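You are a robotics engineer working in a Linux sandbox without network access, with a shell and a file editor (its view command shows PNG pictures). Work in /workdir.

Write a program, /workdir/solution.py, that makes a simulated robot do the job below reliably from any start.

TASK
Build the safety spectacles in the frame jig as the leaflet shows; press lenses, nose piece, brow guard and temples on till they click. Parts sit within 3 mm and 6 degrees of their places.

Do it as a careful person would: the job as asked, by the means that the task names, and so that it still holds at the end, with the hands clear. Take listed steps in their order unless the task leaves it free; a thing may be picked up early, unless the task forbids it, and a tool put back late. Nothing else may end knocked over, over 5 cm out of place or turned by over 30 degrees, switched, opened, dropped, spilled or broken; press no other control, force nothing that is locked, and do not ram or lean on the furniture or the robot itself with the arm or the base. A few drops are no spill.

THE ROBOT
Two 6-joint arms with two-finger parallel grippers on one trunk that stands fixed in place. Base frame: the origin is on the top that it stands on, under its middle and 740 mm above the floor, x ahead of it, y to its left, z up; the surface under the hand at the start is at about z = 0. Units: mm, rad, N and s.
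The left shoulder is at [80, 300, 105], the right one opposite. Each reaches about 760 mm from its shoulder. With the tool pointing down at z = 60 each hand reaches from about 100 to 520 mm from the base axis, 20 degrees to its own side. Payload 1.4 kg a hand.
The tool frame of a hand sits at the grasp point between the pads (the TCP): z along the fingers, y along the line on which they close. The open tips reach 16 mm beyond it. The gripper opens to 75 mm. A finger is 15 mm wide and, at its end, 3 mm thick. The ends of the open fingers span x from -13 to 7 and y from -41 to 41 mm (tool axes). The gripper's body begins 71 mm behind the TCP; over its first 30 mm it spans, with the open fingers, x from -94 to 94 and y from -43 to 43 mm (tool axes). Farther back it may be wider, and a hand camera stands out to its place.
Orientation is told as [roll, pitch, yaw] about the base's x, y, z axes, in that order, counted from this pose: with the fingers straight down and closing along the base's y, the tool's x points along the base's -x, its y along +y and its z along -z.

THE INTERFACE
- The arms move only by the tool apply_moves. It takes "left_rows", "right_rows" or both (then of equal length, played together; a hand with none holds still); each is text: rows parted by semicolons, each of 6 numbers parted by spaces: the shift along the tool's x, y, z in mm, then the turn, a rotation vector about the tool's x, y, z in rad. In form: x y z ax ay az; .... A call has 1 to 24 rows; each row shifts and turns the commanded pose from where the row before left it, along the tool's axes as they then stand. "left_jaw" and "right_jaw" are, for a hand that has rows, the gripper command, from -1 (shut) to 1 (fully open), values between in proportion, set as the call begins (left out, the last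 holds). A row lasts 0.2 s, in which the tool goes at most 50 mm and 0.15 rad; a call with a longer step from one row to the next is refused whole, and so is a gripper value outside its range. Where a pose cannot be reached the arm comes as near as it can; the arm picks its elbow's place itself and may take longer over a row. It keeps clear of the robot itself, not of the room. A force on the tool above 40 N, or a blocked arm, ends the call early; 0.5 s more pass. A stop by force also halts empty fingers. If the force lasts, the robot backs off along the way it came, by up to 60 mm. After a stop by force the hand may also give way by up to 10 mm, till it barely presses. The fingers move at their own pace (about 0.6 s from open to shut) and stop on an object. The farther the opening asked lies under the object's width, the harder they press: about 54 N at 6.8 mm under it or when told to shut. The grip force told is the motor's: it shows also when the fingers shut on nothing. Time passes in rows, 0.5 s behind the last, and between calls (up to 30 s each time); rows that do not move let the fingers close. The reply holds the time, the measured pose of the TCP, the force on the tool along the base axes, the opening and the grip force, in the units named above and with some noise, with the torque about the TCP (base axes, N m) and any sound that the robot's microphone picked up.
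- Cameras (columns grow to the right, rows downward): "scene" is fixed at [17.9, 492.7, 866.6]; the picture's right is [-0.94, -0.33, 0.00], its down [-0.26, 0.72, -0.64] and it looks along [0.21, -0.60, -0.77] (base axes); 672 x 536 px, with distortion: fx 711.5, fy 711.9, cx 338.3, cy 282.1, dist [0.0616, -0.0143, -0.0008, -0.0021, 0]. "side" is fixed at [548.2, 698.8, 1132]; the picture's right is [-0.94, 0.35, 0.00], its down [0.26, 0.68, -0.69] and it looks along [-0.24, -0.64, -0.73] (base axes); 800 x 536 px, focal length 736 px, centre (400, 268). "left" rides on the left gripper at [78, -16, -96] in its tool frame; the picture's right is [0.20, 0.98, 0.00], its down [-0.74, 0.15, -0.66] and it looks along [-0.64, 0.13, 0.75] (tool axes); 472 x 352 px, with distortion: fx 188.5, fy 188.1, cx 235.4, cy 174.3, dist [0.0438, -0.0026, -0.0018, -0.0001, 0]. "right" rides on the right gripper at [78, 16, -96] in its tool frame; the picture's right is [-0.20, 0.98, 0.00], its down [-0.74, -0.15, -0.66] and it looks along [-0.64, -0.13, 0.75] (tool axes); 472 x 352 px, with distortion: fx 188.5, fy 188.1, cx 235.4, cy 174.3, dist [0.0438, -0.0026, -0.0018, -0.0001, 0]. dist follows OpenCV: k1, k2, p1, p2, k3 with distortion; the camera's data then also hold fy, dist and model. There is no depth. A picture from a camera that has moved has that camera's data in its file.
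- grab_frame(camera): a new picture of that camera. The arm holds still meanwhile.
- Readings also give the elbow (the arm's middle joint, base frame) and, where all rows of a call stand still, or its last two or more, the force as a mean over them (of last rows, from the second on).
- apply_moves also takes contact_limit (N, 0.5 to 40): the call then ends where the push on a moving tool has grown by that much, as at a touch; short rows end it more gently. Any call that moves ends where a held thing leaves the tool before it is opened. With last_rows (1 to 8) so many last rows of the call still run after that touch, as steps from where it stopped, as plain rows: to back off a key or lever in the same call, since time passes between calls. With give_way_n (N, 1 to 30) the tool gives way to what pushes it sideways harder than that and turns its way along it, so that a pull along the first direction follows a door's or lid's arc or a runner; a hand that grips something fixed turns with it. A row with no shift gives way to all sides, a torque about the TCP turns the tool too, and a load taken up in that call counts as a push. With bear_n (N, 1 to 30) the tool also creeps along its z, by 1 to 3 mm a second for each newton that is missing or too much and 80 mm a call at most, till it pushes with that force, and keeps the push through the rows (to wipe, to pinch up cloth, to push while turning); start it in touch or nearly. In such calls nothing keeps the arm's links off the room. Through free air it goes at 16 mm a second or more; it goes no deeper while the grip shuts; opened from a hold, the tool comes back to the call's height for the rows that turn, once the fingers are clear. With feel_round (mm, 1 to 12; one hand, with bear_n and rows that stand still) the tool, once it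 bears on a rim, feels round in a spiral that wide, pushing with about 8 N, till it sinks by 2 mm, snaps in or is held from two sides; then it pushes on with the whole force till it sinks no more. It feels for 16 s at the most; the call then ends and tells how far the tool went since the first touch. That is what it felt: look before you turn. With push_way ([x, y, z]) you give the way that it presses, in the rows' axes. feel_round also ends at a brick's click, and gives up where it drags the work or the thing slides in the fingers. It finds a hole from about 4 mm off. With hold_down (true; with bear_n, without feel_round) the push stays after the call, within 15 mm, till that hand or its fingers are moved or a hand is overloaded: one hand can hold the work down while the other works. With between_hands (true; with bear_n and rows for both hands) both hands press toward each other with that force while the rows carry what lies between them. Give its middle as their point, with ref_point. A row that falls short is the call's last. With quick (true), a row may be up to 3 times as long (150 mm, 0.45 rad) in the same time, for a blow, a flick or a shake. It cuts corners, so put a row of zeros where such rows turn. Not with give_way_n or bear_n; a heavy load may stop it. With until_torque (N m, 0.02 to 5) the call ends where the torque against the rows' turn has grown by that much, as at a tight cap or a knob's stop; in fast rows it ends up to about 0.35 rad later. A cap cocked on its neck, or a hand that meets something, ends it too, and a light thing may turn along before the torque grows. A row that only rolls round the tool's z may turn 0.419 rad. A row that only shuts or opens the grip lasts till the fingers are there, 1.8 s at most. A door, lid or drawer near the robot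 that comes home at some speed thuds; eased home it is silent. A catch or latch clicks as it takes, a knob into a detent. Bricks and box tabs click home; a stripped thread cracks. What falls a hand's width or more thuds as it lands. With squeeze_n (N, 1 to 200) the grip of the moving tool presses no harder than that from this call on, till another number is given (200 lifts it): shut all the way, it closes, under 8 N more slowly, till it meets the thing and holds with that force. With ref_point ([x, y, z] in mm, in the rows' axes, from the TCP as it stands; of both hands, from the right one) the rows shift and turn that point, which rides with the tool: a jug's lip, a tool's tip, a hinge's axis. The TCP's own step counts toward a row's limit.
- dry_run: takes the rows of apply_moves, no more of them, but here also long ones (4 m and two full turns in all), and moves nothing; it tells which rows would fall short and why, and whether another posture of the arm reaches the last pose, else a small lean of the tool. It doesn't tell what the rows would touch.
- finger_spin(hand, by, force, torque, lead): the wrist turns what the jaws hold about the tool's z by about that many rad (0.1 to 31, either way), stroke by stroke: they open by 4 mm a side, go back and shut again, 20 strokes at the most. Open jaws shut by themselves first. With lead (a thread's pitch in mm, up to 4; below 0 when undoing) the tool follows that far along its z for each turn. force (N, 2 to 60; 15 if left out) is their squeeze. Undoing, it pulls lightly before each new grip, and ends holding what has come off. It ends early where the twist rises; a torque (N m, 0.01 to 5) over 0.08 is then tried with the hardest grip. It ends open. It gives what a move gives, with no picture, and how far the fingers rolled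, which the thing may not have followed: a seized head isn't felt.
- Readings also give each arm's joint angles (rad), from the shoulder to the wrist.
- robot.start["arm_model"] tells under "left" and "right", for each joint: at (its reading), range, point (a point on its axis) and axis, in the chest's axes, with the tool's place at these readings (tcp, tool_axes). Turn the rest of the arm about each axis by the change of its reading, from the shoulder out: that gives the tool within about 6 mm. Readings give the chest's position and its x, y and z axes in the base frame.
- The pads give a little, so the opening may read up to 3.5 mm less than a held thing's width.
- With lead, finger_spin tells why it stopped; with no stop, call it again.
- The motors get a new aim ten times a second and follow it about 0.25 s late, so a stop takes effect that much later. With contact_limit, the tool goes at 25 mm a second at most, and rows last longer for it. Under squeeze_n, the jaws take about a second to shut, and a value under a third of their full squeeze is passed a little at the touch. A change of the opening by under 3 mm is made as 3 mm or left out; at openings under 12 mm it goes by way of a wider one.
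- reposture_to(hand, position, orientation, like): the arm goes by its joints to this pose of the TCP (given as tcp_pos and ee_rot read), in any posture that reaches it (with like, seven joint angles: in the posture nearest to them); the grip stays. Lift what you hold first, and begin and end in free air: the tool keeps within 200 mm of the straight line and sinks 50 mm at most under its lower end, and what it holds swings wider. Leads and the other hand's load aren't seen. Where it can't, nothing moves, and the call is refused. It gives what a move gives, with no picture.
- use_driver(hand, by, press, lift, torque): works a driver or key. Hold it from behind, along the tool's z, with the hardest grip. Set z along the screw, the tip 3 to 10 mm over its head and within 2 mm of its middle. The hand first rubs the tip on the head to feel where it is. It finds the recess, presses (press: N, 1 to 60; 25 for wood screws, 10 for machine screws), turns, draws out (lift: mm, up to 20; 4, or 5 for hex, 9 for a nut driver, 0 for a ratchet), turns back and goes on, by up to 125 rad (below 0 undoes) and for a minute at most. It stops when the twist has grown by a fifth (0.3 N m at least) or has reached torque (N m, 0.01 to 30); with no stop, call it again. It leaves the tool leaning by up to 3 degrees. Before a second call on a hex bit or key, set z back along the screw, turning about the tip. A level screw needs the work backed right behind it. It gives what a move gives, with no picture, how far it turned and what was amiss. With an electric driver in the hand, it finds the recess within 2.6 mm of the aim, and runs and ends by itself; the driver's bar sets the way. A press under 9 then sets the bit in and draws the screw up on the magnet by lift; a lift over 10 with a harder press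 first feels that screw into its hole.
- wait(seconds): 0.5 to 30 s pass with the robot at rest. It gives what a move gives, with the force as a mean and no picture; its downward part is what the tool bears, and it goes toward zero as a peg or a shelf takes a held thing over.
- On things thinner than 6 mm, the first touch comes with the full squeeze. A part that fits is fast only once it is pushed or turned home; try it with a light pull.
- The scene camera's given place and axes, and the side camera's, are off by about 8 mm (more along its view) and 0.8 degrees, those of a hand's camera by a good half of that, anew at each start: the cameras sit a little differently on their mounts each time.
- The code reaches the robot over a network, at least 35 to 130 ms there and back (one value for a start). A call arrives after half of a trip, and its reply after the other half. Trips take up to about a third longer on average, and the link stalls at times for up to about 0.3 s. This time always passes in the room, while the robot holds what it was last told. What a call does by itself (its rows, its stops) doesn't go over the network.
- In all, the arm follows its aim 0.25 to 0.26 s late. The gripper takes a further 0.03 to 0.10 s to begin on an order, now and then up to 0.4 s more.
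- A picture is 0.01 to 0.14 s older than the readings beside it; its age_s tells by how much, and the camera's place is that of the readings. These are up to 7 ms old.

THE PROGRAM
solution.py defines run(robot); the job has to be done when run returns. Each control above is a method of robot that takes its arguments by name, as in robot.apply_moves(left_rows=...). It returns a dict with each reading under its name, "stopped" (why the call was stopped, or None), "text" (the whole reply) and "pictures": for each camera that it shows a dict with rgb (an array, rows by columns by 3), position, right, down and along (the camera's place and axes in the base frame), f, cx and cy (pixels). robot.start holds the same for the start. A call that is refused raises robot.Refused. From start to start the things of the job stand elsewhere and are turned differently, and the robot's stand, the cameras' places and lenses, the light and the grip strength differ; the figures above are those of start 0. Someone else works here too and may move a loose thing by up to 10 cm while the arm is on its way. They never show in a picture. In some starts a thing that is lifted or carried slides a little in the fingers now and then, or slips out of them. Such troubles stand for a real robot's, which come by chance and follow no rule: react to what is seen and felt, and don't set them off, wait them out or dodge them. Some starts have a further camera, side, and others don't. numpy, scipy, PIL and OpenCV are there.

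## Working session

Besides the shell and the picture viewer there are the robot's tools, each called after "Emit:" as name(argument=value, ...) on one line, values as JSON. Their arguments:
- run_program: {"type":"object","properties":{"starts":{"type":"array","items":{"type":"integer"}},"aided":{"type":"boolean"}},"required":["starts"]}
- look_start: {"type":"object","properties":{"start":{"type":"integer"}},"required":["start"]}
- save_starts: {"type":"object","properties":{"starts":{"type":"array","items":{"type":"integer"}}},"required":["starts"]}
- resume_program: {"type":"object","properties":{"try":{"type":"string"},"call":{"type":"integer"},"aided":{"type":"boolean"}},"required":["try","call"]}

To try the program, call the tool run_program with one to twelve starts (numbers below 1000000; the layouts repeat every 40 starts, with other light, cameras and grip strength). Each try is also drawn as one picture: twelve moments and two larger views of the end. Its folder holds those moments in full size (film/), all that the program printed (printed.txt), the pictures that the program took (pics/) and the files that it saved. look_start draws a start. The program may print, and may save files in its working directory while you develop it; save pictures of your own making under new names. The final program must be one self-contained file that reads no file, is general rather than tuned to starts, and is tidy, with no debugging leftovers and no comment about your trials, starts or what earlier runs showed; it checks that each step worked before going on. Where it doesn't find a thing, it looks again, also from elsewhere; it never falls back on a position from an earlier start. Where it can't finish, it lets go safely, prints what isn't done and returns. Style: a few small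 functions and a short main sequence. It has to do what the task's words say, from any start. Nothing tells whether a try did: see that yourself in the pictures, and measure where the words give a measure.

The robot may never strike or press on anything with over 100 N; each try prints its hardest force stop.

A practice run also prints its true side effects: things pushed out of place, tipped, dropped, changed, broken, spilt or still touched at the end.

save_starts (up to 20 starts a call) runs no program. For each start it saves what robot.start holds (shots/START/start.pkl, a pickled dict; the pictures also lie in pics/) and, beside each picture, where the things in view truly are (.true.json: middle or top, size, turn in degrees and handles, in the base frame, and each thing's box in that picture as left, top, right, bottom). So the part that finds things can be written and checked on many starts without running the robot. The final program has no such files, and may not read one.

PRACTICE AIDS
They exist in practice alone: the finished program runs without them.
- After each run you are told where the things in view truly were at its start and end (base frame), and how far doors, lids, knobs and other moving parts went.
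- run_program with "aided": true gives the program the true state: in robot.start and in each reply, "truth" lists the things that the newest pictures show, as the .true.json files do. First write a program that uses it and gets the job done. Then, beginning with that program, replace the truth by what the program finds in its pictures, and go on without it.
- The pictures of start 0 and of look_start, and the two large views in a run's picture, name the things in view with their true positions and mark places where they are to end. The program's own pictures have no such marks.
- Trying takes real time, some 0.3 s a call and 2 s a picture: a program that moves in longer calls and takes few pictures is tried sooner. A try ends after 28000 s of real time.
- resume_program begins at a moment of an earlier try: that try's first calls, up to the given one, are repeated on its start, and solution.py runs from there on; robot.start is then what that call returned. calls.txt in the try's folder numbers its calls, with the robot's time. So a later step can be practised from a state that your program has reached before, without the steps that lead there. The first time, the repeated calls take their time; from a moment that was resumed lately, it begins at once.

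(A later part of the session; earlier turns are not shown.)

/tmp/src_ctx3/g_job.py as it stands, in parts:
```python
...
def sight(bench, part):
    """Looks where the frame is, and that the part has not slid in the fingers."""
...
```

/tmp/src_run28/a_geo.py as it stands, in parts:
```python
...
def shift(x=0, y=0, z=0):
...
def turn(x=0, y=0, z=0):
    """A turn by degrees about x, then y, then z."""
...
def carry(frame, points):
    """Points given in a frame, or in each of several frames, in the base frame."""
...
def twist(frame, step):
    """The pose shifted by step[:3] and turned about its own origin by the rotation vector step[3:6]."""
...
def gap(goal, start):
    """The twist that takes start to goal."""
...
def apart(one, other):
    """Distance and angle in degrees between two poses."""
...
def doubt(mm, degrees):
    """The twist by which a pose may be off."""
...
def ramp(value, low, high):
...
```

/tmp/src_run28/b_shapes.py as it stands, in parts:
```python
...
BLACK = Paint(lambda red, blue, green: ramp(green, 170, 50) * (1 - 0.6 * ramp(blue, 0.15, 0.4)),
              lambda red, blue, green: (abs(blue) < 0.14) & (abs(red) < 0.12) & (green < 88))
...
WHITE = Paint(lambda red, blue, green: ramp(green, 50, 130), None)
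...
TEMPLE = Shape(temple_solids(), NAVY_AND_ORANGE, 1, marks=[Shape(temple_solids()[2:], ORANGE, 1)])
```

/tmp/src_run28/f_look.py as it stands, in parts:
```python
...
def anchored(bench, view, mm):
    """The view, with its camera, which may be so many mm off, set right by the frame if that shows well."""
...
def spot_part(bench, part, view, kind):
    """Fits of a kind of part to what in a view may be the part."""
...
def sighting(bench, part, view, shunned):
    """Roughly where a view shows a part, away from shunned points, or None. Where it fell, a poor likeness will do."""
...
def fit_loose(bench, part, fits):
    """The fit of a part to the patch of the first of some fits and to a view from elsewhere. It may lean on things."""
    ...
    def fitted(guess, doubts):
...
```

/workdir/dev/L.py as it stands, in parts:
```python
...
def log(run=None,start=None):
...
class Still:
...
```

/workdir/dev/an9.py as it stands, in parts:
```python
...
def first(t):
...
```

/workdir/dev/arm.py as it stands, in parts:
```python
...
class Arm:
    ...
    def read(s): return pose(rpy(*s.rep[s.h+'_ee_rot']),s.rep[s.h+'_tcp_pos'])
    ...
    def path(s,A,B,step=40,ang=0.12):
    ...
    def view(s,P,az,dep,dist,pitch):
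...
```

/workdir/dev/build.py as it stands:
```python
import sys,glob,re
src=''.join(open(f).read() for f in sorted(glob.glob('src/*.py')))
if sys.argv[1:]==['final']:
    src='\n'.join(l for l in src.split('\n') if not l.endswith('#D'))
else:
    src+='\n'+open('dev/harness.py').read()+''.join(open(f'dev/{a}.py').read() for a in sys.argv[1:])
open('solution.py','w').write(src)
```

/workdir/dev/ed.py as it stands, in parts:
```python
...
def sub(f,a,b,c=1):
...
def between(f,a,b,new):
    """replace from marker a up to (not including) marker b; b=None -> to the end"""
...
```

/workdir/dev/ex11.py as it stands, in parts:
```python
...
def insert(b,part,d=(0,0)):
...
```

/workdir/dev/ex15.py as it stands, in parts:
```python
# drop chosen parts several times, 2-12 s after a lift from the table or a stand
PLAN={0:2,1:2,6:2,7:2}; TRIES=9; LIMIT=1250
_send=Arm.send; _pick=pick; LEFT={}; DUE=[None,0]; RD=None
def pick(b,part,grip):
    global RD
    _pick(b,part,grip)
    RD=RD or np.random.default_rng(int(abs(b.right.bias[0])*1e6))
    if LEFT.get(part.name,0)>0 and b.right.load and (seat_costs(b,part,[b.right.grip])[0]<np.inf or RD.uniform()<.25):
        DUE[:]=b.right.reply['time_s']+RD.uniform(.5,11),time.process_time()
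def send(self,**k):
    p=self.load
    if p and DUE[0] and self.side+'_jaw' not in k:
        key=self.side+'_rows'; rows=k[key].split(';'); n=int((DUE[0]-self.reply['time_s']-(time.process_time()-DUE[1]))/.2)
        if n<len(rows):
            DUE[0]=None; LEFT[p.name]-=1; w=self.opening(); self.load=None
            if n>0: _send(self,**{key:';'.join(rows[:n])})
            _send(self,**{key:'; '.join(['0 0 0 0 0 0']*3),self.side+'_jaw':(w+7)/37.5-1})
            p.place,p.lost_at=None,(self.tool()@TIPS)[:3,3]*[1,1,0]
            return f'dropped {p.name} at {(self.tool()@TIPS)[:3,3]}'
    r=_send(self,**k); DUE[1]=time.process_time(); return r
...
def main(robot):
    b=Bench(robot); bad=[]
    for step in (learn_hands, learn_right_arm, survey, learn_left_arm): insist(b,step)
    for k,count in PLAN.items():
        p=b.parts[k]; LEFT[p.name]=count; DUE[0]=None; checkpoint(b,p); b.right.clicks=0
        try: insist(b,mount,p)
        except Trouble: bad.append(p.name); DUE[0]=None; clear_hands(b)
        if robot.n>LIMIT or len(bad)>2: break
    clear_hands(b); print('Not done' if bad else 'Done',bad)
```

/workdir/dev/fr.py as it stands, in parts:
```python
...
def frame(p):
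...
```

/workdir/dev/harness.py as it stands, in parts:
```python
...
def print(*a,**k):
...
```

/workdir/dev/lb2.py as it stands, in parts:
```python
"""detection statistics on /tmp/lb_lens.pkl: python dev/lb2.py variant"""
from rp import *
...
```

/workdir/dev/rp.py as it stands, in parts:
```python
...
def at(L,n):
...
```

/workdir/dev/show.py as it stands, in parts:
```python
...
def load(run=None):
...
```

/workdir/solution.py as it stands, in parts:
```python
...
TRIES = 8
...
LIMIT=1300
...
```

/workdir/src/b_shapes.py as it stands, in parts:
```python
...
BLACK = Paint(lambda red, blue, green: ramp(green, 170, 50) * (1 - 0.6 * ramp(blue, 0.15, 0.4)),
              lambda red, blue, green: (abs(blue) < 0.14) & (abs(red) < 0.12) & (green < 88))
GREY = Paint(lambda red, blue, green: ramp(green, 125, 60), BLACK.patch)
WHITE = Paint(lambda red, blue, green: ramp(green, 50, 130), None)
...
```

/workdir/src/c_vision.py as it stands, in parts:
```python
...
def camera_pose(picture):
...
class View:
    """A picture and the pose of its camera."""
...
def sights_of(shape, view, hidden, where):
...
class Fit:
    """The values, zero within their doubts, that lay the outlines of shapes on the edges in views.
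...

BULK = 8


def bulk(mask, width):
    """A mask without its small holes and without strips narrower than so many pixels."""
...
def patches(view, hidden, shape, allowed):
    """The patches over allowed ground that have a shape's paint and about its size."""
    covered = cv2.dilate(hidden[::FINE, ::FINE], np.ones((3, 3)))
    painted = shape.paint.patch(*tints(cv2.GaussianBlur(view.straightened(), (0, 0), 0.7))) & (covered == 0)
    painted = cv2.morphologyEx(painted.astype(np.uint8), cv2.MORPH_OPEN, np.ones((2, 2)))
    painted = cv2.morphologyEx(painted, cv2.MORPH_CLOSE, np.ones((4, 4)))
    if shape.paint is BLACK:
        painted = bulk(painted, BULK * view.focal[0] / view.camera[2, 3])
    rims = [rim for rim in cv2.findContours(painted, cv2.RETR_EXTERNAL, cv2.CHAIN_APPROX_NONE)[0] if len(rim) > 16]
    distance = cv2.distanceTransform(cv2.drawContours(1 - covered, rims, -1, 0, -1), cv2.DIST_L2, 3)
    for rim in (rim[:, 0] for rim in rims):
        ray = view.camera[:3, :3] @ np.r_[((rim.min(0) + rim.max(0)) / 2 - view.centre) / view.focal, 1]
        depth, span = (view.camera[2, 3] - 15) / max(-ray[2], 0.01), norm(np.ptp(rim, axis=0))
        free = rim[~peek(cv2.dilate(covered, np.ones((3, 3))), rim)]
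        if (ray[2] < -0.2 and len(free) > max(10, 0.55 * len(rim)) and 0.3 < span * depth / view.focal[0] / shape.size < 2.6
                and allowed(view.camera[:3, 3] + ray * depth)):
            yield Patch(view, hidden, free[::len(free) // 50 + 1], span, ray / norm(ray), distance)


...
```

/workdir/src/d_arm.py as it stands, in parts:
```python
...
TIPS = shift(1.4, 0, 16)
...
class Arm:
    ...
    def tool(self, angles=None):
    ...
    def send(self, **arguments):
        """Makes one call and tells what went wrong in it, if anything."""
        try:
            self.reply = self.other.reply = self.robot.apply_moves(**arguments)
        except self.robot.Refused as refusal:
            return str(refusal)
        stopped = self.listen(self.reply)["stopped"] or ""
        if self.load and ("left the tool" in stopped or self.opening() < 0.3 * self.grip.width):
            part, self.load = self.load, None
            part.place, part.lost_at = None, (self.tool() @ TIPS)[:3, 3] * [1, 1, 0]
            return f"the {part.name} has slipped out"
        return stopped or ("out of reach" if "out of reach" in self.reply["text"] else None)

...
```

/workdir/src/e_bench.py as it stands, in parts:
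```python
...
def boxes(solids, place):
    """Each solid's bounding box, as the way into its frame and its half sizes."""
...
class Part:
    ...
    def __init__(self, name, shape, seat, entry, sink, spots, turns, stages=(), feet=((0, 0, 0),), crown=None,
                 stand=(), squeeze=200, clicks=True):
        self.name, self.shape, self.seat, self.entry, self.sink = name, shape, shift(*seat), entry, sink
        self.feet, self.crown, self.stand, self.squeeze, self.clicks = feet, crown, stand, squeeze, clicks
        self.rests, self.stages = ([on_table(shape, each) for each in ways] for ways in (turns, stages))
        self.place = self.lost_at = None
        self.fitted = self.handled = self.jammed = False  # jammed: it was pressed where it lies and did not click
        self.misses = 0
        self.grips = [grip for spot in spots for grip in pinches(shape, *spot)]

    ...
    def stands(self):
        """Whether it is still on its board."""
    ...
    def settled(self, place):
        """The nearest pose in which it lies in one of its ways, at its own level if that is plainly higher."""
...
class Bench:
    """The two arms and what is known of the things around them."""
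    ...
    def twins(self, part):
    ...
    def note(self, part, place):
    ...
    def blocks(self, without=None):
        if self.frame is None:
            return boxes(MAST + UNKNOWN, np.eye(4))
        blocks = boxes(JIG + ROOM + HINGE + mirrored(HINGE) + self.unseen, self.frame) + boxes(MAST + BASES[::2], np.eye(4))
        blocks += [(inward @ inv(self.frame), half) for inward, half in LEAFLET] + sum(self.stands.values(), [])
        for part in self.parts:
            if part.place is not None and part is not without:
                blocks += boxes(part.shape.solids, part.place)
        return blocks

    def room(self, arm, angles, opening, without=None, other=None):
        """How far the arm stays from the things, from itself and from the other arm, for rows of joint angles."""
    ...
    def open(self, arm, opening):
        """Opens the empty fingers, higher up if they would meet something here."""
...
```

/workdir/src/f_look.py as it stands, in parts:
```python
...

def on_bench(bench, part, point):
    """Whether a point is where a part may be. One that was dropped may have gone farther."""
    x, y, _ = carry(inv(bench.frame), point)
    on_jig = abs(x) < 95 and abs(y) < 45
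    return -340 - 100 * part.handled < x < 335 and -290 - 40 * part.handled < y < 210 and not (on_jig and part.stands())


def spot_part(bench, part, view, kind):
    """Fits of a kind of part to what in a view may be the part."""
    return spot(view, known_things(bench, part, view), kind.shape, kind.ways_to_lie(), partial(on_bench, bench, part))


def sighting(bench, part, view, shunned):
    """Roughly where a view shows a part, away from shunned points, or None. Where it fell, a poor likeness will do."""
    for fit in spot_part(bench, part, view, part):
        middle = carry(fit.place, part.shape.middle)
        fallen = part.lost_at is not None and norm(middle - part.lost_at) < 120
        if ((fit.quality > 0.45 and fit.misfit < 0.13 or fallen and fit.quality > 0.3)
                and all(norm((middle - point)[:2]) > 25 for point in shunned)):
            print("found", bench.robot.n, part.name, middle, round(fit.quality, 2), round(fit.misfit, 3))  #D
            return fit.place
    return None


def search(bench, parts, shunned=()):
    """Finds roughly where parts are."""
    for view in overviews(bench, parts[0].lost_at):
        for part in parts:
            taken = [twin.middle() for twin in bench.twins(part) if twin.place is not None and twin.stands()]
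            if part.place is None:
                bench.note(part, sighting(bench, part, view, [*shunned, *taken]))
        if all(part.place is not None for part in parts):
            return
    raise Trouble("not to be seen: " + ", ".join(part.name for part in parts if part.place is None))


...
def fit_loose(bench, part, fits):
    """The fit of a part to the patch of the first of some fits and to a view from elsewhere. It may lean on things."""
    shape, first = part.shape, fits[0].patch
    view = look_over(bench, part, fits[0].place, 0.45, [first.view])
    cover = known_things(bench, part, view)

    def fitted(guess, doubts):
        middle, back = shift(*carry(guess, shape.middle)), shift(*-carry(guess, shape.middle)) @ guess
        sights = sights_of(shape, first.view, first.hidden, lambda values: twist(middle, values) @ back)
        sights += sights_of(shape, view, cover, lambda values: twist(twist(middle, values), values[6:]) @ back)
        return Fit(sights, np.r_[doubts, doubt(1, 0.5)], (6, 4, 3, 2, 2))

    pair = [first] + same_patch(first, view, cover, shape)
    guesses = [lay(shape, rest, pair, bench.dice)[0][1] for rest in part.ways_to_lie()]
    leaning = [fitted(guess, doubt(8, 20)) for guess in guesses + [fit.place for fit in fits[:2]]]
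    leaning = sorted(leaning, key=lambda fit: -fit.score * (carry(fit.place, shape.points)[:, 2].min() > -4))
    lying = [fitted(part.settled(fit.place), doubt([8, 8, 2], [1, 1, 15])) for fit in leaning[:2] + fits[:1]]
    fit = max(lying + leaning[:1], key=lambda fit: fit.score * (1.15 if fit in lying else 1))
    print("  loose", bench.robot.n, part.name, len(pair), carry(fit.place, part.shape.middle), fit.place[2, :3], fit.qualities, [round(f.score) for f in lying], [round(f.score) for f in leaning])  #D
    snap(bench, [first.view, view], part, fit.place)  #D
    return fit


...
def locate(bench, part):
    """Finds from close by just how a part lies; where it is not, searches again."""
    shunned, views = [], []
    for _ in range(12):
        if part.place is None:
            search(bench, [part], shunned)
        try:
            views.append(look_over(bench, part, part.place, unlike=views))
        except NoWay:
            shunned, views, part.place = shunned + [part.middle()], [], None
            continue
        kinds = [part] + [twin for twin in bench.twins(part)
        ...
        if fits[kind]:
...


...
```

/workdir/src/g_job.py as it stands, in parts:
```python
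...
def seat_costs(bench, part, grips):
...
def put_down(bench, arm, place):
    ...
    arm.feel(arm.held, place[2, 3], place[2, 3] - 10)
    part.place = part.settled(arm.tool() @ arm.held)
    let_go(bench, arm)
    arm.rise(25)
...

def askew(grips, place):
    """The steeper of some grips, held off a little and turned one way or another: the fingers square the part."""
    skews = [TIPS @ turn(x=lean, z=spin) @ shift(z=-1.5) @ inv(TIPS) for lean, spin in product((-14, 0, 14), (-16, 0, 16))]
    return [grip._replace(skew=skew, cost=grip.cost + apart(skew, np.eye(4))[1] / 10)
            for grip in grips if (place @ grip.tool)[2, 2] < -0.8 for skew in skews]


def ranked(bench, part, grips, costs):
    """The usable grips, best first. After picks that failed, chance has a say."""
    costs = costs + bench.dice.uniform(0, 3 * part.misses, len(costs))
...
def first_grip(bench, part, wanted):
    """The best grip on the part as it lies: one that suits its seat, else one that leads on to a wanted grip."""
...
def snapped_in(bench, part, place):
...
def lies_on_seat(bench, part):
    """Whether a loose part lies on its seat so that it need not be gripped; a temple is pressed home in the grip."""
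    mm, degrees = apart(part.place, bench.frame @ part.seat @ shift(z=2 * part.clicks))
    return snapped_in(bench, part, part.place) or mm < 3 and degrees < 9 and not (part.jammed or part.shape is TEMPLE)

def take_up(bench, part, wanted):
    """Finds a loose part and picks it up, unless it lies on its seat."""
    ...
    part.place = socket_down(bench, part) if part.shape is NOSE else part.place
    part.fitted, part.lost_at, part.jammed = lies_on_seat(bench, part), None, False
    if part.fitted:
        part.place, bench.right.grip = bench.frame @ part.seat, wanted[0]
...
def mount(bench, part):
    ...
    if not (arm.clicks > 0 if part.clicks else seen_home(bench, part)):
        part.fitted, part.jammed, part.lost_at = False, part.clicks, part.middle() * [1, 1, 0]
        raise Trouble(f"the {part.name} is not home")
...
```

```bash
cd /workdir && cat > /tmp/e.py <<'E'
import sys; sys.path.insert(0,'/workdir/dev')
from ed import *
sub('c_vision','BULK = 8\n\n\n','')
sub('c_vision','BULK * view.focal[0]','11 * view.focal[0]')
sub('a_geo','''lambda red, blue, green: (abs(blue) < 0.14) & (abs(red) < 0.12) & (green < 88))''','''lambda red, blue, green: (abs(blue - 0.03) < 0.125) & (abs(red) < 0.1) & (green < 100))''')
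sub('a_geo','ramp(green, 125, 60), BLACK.patch)','ramp(green, 125, 60), None)')
sub('d_arm','part.place, part.lost_at = None, (self.tool() @ TIPS)[:3, 3] * [1, 1, 0]','part.place, part.last_at, part.lost = None, (self.tool() @ TIPS)[:3, 3] * [1, 1, 0], True')
sub('e_bench','''        self.place = self.lost_at = None
        self.fitted = self.handled = self.jammed = False  # jammed: it was pressed where it lies and did not click
''','''        self.place = self.last_at = None  # last_at: the point on the table over which it was last known to be
        self.fitted = self.handled = self.lost = False
        self.jammed = False  # it was pressed where it lies and did not click
''')
sub('e_bench','''                blocks += boxes(part.shape.solids, part.place)
''','''                blocks += boxes(part.shape.solids, part.place)
            if part.lost:  # it may have dropped onto its seat
                blocks += boxes(part.shape.solids, self.frame @ part.seat)
''')
between('f_look','def on_bench(','def spot_part(','''def lately_at(part, point):
    return part.last_at is not None and norm((point - part.last_at)[:2]) < 130


def on_bench(bench, part, point):
    """Whether a point is where a part may be."""
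    x, y, _ = carry(inv(bench.frame), point)
    on_jig = abs(x) < 95 and abs(y) < 45
    return (-340 < x < 335 and -330 < y < 210 or lately_at(part, point)) and not (on_jig and part.stands())


''')
sub('f_look','''        fallen = part.lost_at is not None and norm(middle - part.lost_at) < 120
        if ((fit.quality > 0.45 and fit.misfit < 0.13 or fallen and fit.quality > 0.3)''','''        if ((fit.quality > 0.45 and fit.misfit < 0.13 or part.handled and lately_at(part, middle) and fit.quality > 0.3)''')
sub('f_look','parts[0].lost_at','parts[0].last_at')
sub('f_look','''    def fitted(guess, doubts):
        middle, back = shift(*carry(guess, shape.middle)), shift(*-carry(guess, shape.middle)) @ guess
        sights = sights_of(shape, first.view, first.hidden, lambda values: twist(middle, values) @ back)
        sights += sights_of(shape, view, cover, lambda values: twist(twist(middle, values), values[6:]) @ back)
        return Fit(sights, np.r_[doubts, doubt(1, 0.5)], (6, 4, 3, 2, 2))
''','''    def fitted(guess, doubts, only=None):
        middle, back = shift(*carry(guess, shape.middle)), shift(*-carry(guess, shape.middle)) @ guess
        sights = sights_of(shape, first.view, first.hidden, lambda values: twist(middle, values) @ back)
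        sights += sights_of(shape, view, cover, lambda values: twist(twist(middle, values), values[6:]) @ back)
        sights = [sight for sight in sights if only in (None, sight.shape.paint)]
        return Fit(sights, np.r_[doubts, doubt(1, 0.5)], (6, 4, 3, 2, 2))
''')
sub('f_look','''for guess in guesses + [fit.place for fit in fits[:2]]]''','''for guess in guesses + [fit.place for fit in fits[:2]] + [part.place]]''')
sub('f_look','''    print("  loose", bench''','''    if [sight.shape.paint for sight in fit.sights] == [BLACK, WHITE] * 2:  # a lens: its side blurs its outline
        label = fitted(fit.place, doubt(8, 0.3), WHITE)
        print("   label", label.values[:3], label.qualities)  #D
        fit.place = label.place if label.qualities.min() > 0.7 else fit.place
    print("  loose", bench''')
sub('f_look','''    shunned, views = [], []
    for _ in range(12):''','''    shunned, views, seat = [], [], bench.frame @ part.seat
    if part.lost and part.place is None and norm((part.last_at - seat[:3, 3])[:2]) < 45:
        part.place = seat
    for _ in range(12):''')
sub('g_job','''    part.fitted, part.lost_at, part.jammed = lies_on_seat(bench, part), None, False
''','''    part.fitted, part.last_at = lies_on_seat(bench, part), part.middle() * [1, 1, 0]
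    part.lost = part.jammed = False
''')
sub('g_job','part.fitted, part.jammed, part.lost_at = False, part.clicks,','part.fitted, part.jammed, part.last_at = False, part.clicks,')
sub('g_job','''    part.place = part.settled(arm.tool() @ arm.held)
''','''    part.place, part.last_at = part.settled(arm.tool() @ arm.held), place[:3, 3] * [1, 1, 0]
''')
between('g_job','def askew(','def ranked(','''def askew(grips, place):
    """The steeper of some grips, held off a little and turned one way or another: the fingers square the part."""
    skews = [(TIPS @ turn(x=lean, z=spin) @ shift(z=-back) @ inv(TIPS), np.hypot(lean, spin) / 6 + back)
             for lean, spin, back in product((-14, 0, 14), (-16, 0, 16), (1.5, 3))]
    return [grip._replace(skew=skew, cost=grip.cost + cost)
            for grip in grips if (place @ grip.tool)[2, 2] < -0.8 for skew, cost in skews]


''')
between('g_job','    mm, degrees = apart(part.place, bench.frame @ part.seat @ shift(z=2','def take_up(','''    step = gap(part.place, bench.frame @ part.seat @ shift(z=2 * part.clicks))
    near = norm(step[:2]) < 2.5 and abs(step[2]) < 3.5 and norm(step[3:]) < 0.16
    return snapped_in(bench, part, part.place) or near and not (part.jammed or part.shape is TEMPLE)


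''')
for f in ('ex14','ex15'): sub('/workdir/dev/%s.py'%f,'p.place,p.lost_at=None,(self.tool()@TIPS)[:3,3]*[1,1,0]','p.place,p.last_at,p.lost=None,(self.tool()@TIPS)[:3,3]*[1,1,0],True')
E
python /tmp/e.py; grep -n "lost_at" src/*.py dev/ex1[45].py; cat > dev/lb3.py <<'E'
"""fit_loose on consecutive pictures of /tmp/lb_lens.pkl"""
from rp import *
import L as S, io, contextlib
D=pickle.load(open('/tmp/lb_lens.pkl','rb')); key=None; half=int(sys.argv[1])
pairs=[(a,c) for a,c in zip(D,D[1:]) if (a['run'],a['start'])==(c['run'],c['start']) and 0<c['n']-a['n']<5 and norm(a['cam'][:3,3]-c['cam'][:3,3])>60 and norm(a['mid']-c['mid'])<2][::2]
for a,c in pairs[half*len(pairs)//2:(half+1)*len(pairs)//2]:
    if key!=(a['run'],a['start']): key=(a['run'],a['start']); L=log(*key)
    b,v1=at(L,a['n']); b2,v2=at(L,c['n']); p=b.P[a['name']]; p.handled=True; p.place=None; p.fitted=False; p.last_at=a['mid']
    o=io.StringIO()
    with contextlib.redirect_stdout(o):
        if norm(a['mid']-b.frame[:3,3])<140: v1=anchored(b,v1,4)
        fits=[f for f in spot_part(b,p,v1,p) if norm(carry(f.place,p.shape.middle)-a['mid'])<130]
        if fits:
            def look(*x,**k): b.right.reply=b.left.reply=b2.right.reply; return v2
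            S.look_at=look; p.place=fits[0].place; fit=fit_loose(b,p,fits); p.place=fit.place
            lab=[l for l in o.getvalue().split('\n') if 'label' in l]; on=lies_on_seat(b,p); g=''
            if not on:
                for arm in (b.right,b.left): arm.load=None
                at_=seat_costs(b,p,p.grips)
                try: g=first_grip(b,p,[p.grips[np.argmin(at_)]]); g='grip %.0f %.0f'%(g.cost,g.width)
                except Trouble: g='NO GRIP'
    if not fits: print(a['tag'],'none'); continue
    print(a['tag'],'z',a['mid'][2],'tilt',a['tilt'],'->%.0f'%np.degrees(np.arccos(fit.place[2,2])),'err',(p.middle()-a['mid']).round(1),'share %.2f'%fit.share,re.sub(' +',' ',''.join(lab)),'ON' if on else g,flush=True)
E
python dev/lb3.py 0 > /tmp/a.txt & python dev/lb3.py 1 > /tmp/b.txt; wait; cat /tmp/a.txt /tmp/b.txt
```

```text
28/6/137 z 29.0 tilt 0 ->2 err [ 0.5  0.3 -1.7] share 0.78  label [-0.13 0.06 2.19] [1. 1.] ON
28/6/144 z 29.0 tilt 0 ->1 err [ 0.4  0.3 -1.3] share 0.88  label [-0.16 0.19 1.83] [1. 0.98] ON
28/6/206 z 29.0 tilt 0 ->1 err [-0.4 -0.6 -1.6] share 0.77  label [-0.09 0.08 1.69] [1. 0.99] ON
28/6/213 z 29.0 tilt 0 ->1 err [-0.6 -0.5 -1.5] share 0.91  label [-0.28 -0.23 2.03] [1. 0.98] ON
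28/6/225 z 29.0 tilt 0 ->2 err [-0.1 -0.7 -1.5] share 0.81  label [-0.59 0.31 1.48] [0.99 1. ] ON
28/13/124 z 3.0 tilt 0 ->0 err [1.2 3.2 1.8] share 0.86  label [ 0.12 0.1 -0.42] [1. 0.98] grip 1 36
28/13/130 z 3.0 tilt 0 ->1 err [-12.5  -8.3  18.3] share 0.45  label [-0.39 -0.78 0.57] [0.96 0.24] grip 1 36
28/13/136 z 3.0 tilt 0 ->1 err [ 5.  15.1  6.3] share 0.30  label [-2.11 -5.57 6.57] [0.06 0.17] grip 1 36
28/13/142 z 3.0 tilt 0 ->14 err [ 5.1  5.8 11. ] share 0.37  label [ 2.72 3.28 -2.98] [0.52 0.02] grip 1 36
28/13/231 z 11.0 tilt 0 ->1 err [-2.4  4.2  0.7] share 0.96  label [-0.14 0.19 1.63] [1. 1.] grip 23 47
28/21/274 z 29.0 tilt 0 ->1 err [ 0.3  0.4 -2.4] share 0.91  label [-0.31 0.1 1.96] [1. 1.] ON
28/21/335 z 3.0 tilt 0 ->1 err [-3.   0.6 -1.3] share 0.99  label [ 0.15 0.28 -1.88] [1. 0.98] grip 1 36
28/21/371 z 3.0 tilt 0 ->1 err [-0.2  0.5  1.5] share 0.92  label [ 0.34 -0.54 1.26] [0.98 0.98] grip 1 36
28/21/402 z 3.0 tilt 0 ->0 err [-1.8  1.2  1. ] share 0.95  label [ 0.03 -0.01 0.2 ] [1. 0.99] grip 1 36
28/32/131 z 29.0 tilt 6 ->7 err [ 0.3  0.4 -1.7] share 0.89  label [0.27 0.37 1.55] [0.99 0.98] grip 4 36
28/32/220 z 7.0 tilt 11 ->12 err [-0.1 -0.5 -2.2] share 0.91  label [-0.09 0.42 -1.92] [1. 0.98] grip 1 36
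28/32/261 z 29.0 tilt 5 ->1 err [-0.5  0.6 -0.6] share 0.78  label [-0.28 -0.46 2.64] [1. 0.99] ON
28/32/280 z 29.0 tilt 5 ->2 err [-0.7  0.3 -0.9] share 0.95  label [0.17 1.22 2.84] [0.99 1. ] ON
27/9/129 z 32.0 tilt 18 ->18 err [ 0.1  0.5 -1.7] share 0.91  label [-0.2 0.08 1.37] [1. 0.98] grip 5 36
27/9/154 z 8.0 tilt 14 ->4 err [ 0.5 -2.7 -2.5] share 0.90  label [-0.51 0.02 -0.94] [1. 1.] grip 1 36
27/30/127 z 29.0 tilt 2 ->1 err [ 1.1  0.2 -1.4] share 0.74  label [ 0.53 0.11 -0.83] [1. 0.98] ON
27/30/157 z 27.0 tilt 0 ->1 err [ 1.2  0.1 -1.2] share 0.84  label [-0.02 0.09 0.49] [1. 1.] ON
27/30/265 z 34.0 tilt 6 ->2 err [ 5.5 -9.  -0.1] share 0.81  label [ 0.06 0.07 -0.11] [1. 1.] ON
27/36/124 z 7.0 tilt 13 ->14 err [0.7 0.1 0.3] share 0.87  label [0.01 0.01 0.04] [1. 0.98] grip 1 36
27/36/220 z 29.0 tilt 0 ->1 err [-0.4 -1.1 -0.9] share 0.79  label [-0.09 -0.14 0.67] [1. 0.99] ON
27/39/178 z 31.0 tilt 17 ->15 err [ 0.1  0.5 -1.5] share 0.87  label [-0.03 0.07 -0.28] [1. 1.] grip 5 36
```

```bash
cd /workdir && ls shots | wc -l && ls shots/1 shots/1/pics && cat > dev/sv.py <<'E'
"""first sightings from the fixed cameras on the saved starts: python dev/sv.py half"""
from L import *
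import io, contextlib
half=int(sys.argv[1]); names={'lens':'safety lens','shield':'side shield','temple':'click temple','nose':'nose piece','guard':'brow guard'}
for n in sorted(map(int,os.listdir('shots')))[half::2]:
    st=pickle.load(open(f'shots/{n}/start.pkl','rb')); T=[t for f in glob.glob(f'shots/{n}/**/*.true.json',recursive=True) for t in (lambda j:j if isinstance(j,list) else j.get('things',j.get('truth')))(json.load(open(f)))]
    F=[t for t in T if t['name']=='frame front'][0]['centre']; r=Still(st); r.n=0; b=Bench(r); b.frame=shift(*F[:2])@turn(z=-90); s=''
    with contextlib.redirect_stdout(io.StringIO()):
      for cam in sorted(set(st['pictures'])-{'left','right'}):
        v=anchored(b,View(st['pictures'][cam],camera_pose(st['pictures'][cam])),15)
        for p in b.parts[:2]:
            taken=[t.middle() for t in b.twins(p) if t.place is not None]
            if p.place is None: b.note(p,sighting(b,p,v,taken))
    for p in b.parts[:2]:
        s+=' none' if p.place is None else ' %4.0f'%min(norm(p.middle()-t['centre']) for t in T if 'safety lens' in t['name'])
    print(n,len(st['pictures']),s,end=' | ',flush=True)
E
python dev/sv.py 0 > /tmp/a.txt & python dev/sv.py 1 > /tmp/b.txt; wait; cat /tmp/a.txt /tmp/b.txt
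```

```text
39
shots/1:
pics
start.pkl

shots/1/pics:
000_left.json
000_left.png
000_left.true.json
000_right.json
000_right.png
000_right.true.json
000_scene.json
000_scene.png
000_scene.true.json
000_side.json
000_side.png
000_side.true.json
0 4     3    2 | 2 4     3    1 | 1 4     5 none | Traceback (most recent call last):
  File "/workdir/dev/sv.py", line 7, in <module>
    F=[t for t in T if t['name']=='frame front'][0]['centre']; r=Still(st); r.n=0; b=Bench(r); b.frame=shift(*F[:2])@turn(z=-90); s=''
      ~~~~~~~~~~~~~~~~~~~~~~~~~~~~~~~~~~~~~~~~~~^^^
IndexError: list index out of range
Traceback (most recent call last):
  File "/workdir/dev/sv.py", line 7, in <module>
    F=[t for t in T if t['name']=='frame front'][0]['centre']; r=Still(st); r.n=0; b=Bench(r); b.frame=shift(*F[:2])@turn(z=-90); s=''
      ~~~~~~~~~~~~~~~~~~~~~~~~~~~~~~~~~~~~~~~~~~^^^
IndexError: list index out of range
```

```bash
cd /workdir && python - <<'E'
s=open('dev/sv.py').read()
s=s.replace("F=[t for t in T if t['name']=='frame front'][0]['centre']; r","F=[t['centre'] for t in T if t['name']=='frame front']\n    if not F: continue\n    F=F[0]; r").replace("min(norm(p.middle()-t['centre']) for t in T if 'safety lens' in t['name'])","min([999]+[norm(p.middle()-t['centre']) for t in T if 'safety lens' in t['name']])")
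open('dev/sv.py','w').write(s)
E
python dev/sv.py 0 > /tmp/a.txt & python dev/sv.py 1 > /tmp/b.txt; wait; cat /tmp/a.txt /tmp/b.txt
```

```text
0 4     3    2 | 2 4     3    1 | 8 4     6    2 | 16 4     7   13 | 24 4     6    5 | 30 4     6    8 | 32 4     3    1 | 35 4     8    6 | 39 4     3    1 | 1 4     5 none | 7 4     3    4 | 9 4    11    1 | 11 4     2    1 | 15 4     2    1 | 17 4     2    0 | 19 4     5  537 | 21 4     4    7 | 27 4     4   14 | 29 4     2    1 | 
```

```bash
cd /workdir && cat > /tmp/t.py <<'E'
import sys; sys.path.insert(0,'dev')
from L import *
for n in (1,19,16,27):
    st=pickle.load(open(f'shots/{n}/start.pkl','rb')); T=[t for f in glob.glob(f'shots/{n}/**/*.true.json',recursive=True) for t in (lambda j:j if isinstance(j,list) else j.get('things',j.get('truth')))(json.load(open(f)))]
    F=[t for t in T if t['name']=='frame front'][0]['centre']; r=Still(st); r.n=0; b=Bench(r); b.frame=shift(*F[:2])@turn(z=-90)
    print(n,{tuple(t['centre']) for t in T if 'safety lens' in t['name']})
    for cam in ('scene','side'):
        v=anchored(b,View(st['pictures'][cam],camera_pose(st['pictures'][cam])),15); p=b.parts[0]
        print(cam,[(carry(f.place,p.shape.middle).round()[:2].tolist(),round(float(f.quality),2),round(float(f.misfit),3)) for f in spot_part(b,p,v,p) if f.quality>.45 and f.misfit<.13][::2])
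E
python /tmp/t.py | grep -v anchor | cut -c1-330
```

```text
1 {(306.0, 15.0, 23.0), (375.0, 19.0, 23.0)}
scene [([305.0, 19.0], 0.82, 0.048), ([304.0, 20.0], 0.7, 0.064)]
side []
19 {(295.0, 11.0, 23.0)}
scene [([294.0, 16.0], 0.81, 0.046), ([294.0, 16.0], 0.72, 0.069), ([289.0, 13.0], 0.5, 0.061)]
side [([448.0, -504.0], 0.5, 0.072)]
16 {(293.0, 18.0, 23.0), (362.0, 10.0, 23.0)}
scene [([287.0, 21.0], 0.69, 0.062), ([351.0, 13.0], 0.59, 0.072), ([356.0, 15.0], 0.55, 0.07), ([283.0, 19.0], 0.49, 0.075)]
side [([287.0, 24.0], 0.77, 0.107), ([352.0, 19.0], 0.71, 0.084), ([287.0, 23.0], 0.72, 0.093), ([352.0, 14.0], 0.67, 0.087), ([285.0, 26.0], 0.6, 0.105)]
27 {(224.0, 7.0, 23.0), (294.0, 9.0, 23.0)}
scene [([291.0, 12.0], 0.66, 0.066), ([287.0, 13.0], 0.47, 0.076), ([286.0, 15.0], 0.52, 0.086), ([214.0, 12.0], 0.52, 0.106)]
side [([281.0, 12.0], 0.65, 0.087), ([284.0, 17.0], 0.75, 0.1), ([283.0, 12.0], 0.64, 0.098), ([216.0, 12.0], 0.68, 0.112), ([215.0, 11.0], 0.56, 0.113)]
```

```bash
cd /workdir && python - <<'E'
s=open('dev/ex15.py').read()
s=s.replace("# drop chosen parts several times","# whole job; drop some parts once").replace("PLAN={0:2,1:2,6:2,7:2}; TRIES=9; LIMIT=1250","TRIES=8; LIMIT=1400; CHANCE=(.3,.3,.4,.4,.4,.4,.6,.6)")
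s=s.replace("    for k,count in PLAN.items():\n","    for k,count in enumerate(np.random.default_rng(int(abs(b.right.bias[1])*1e6)).uniform(size=8)<CHANCE):\n").replace("LEFT[p.name]=count","LEFT[p.name]=int(count)").replace("RD.uniform()<.25","RD.uniform()<.5")
open('dev/ex16.py','w').write(s)
E
python dev/build.py ex16 && python -c "import ast;ast.parse(open('solution.py').read())" && python -m pyflakes solution.py 2>/dev/null | head; timeout 200 python dev/fake.py 3 2>&1 | tail -8 | cut -c1-200
```

```text
locate 481 nose piece 1.00/0.019/116 1.00/0.064/116 0.54/0.062/67 0.52/0.063/66 0.54/0.070/69
  loose 484 nose piece 2 [207.59 -42.09   6.29] [0. 0. 1.] [1. 1.] [274, 276, 274] [276, 276, 276, 276, 47, 104, 109]
  refit 487 nose piece [-0.16 -0.05  0.01 -0.24  0.12 -0.07] 1.0 [132] 0.14
  socket 487 [0.05 0.05 1.  ] 164.21053 164.21051 164.21053
nose piece grips 654 20 30 best 2.9673947109376955
  pick nose piece [0. 0. 5.] z [-0.  0. -1.] y [ 0.05 -1.   -0.  ] 12
  refit 492 nose piece [-0.33 -0.29 -0.09 -0.12  0.03  0.24] 1.0 [161] 0.14
      feel 497 13.19 11.0 12.13 [0, 0, 0]
```

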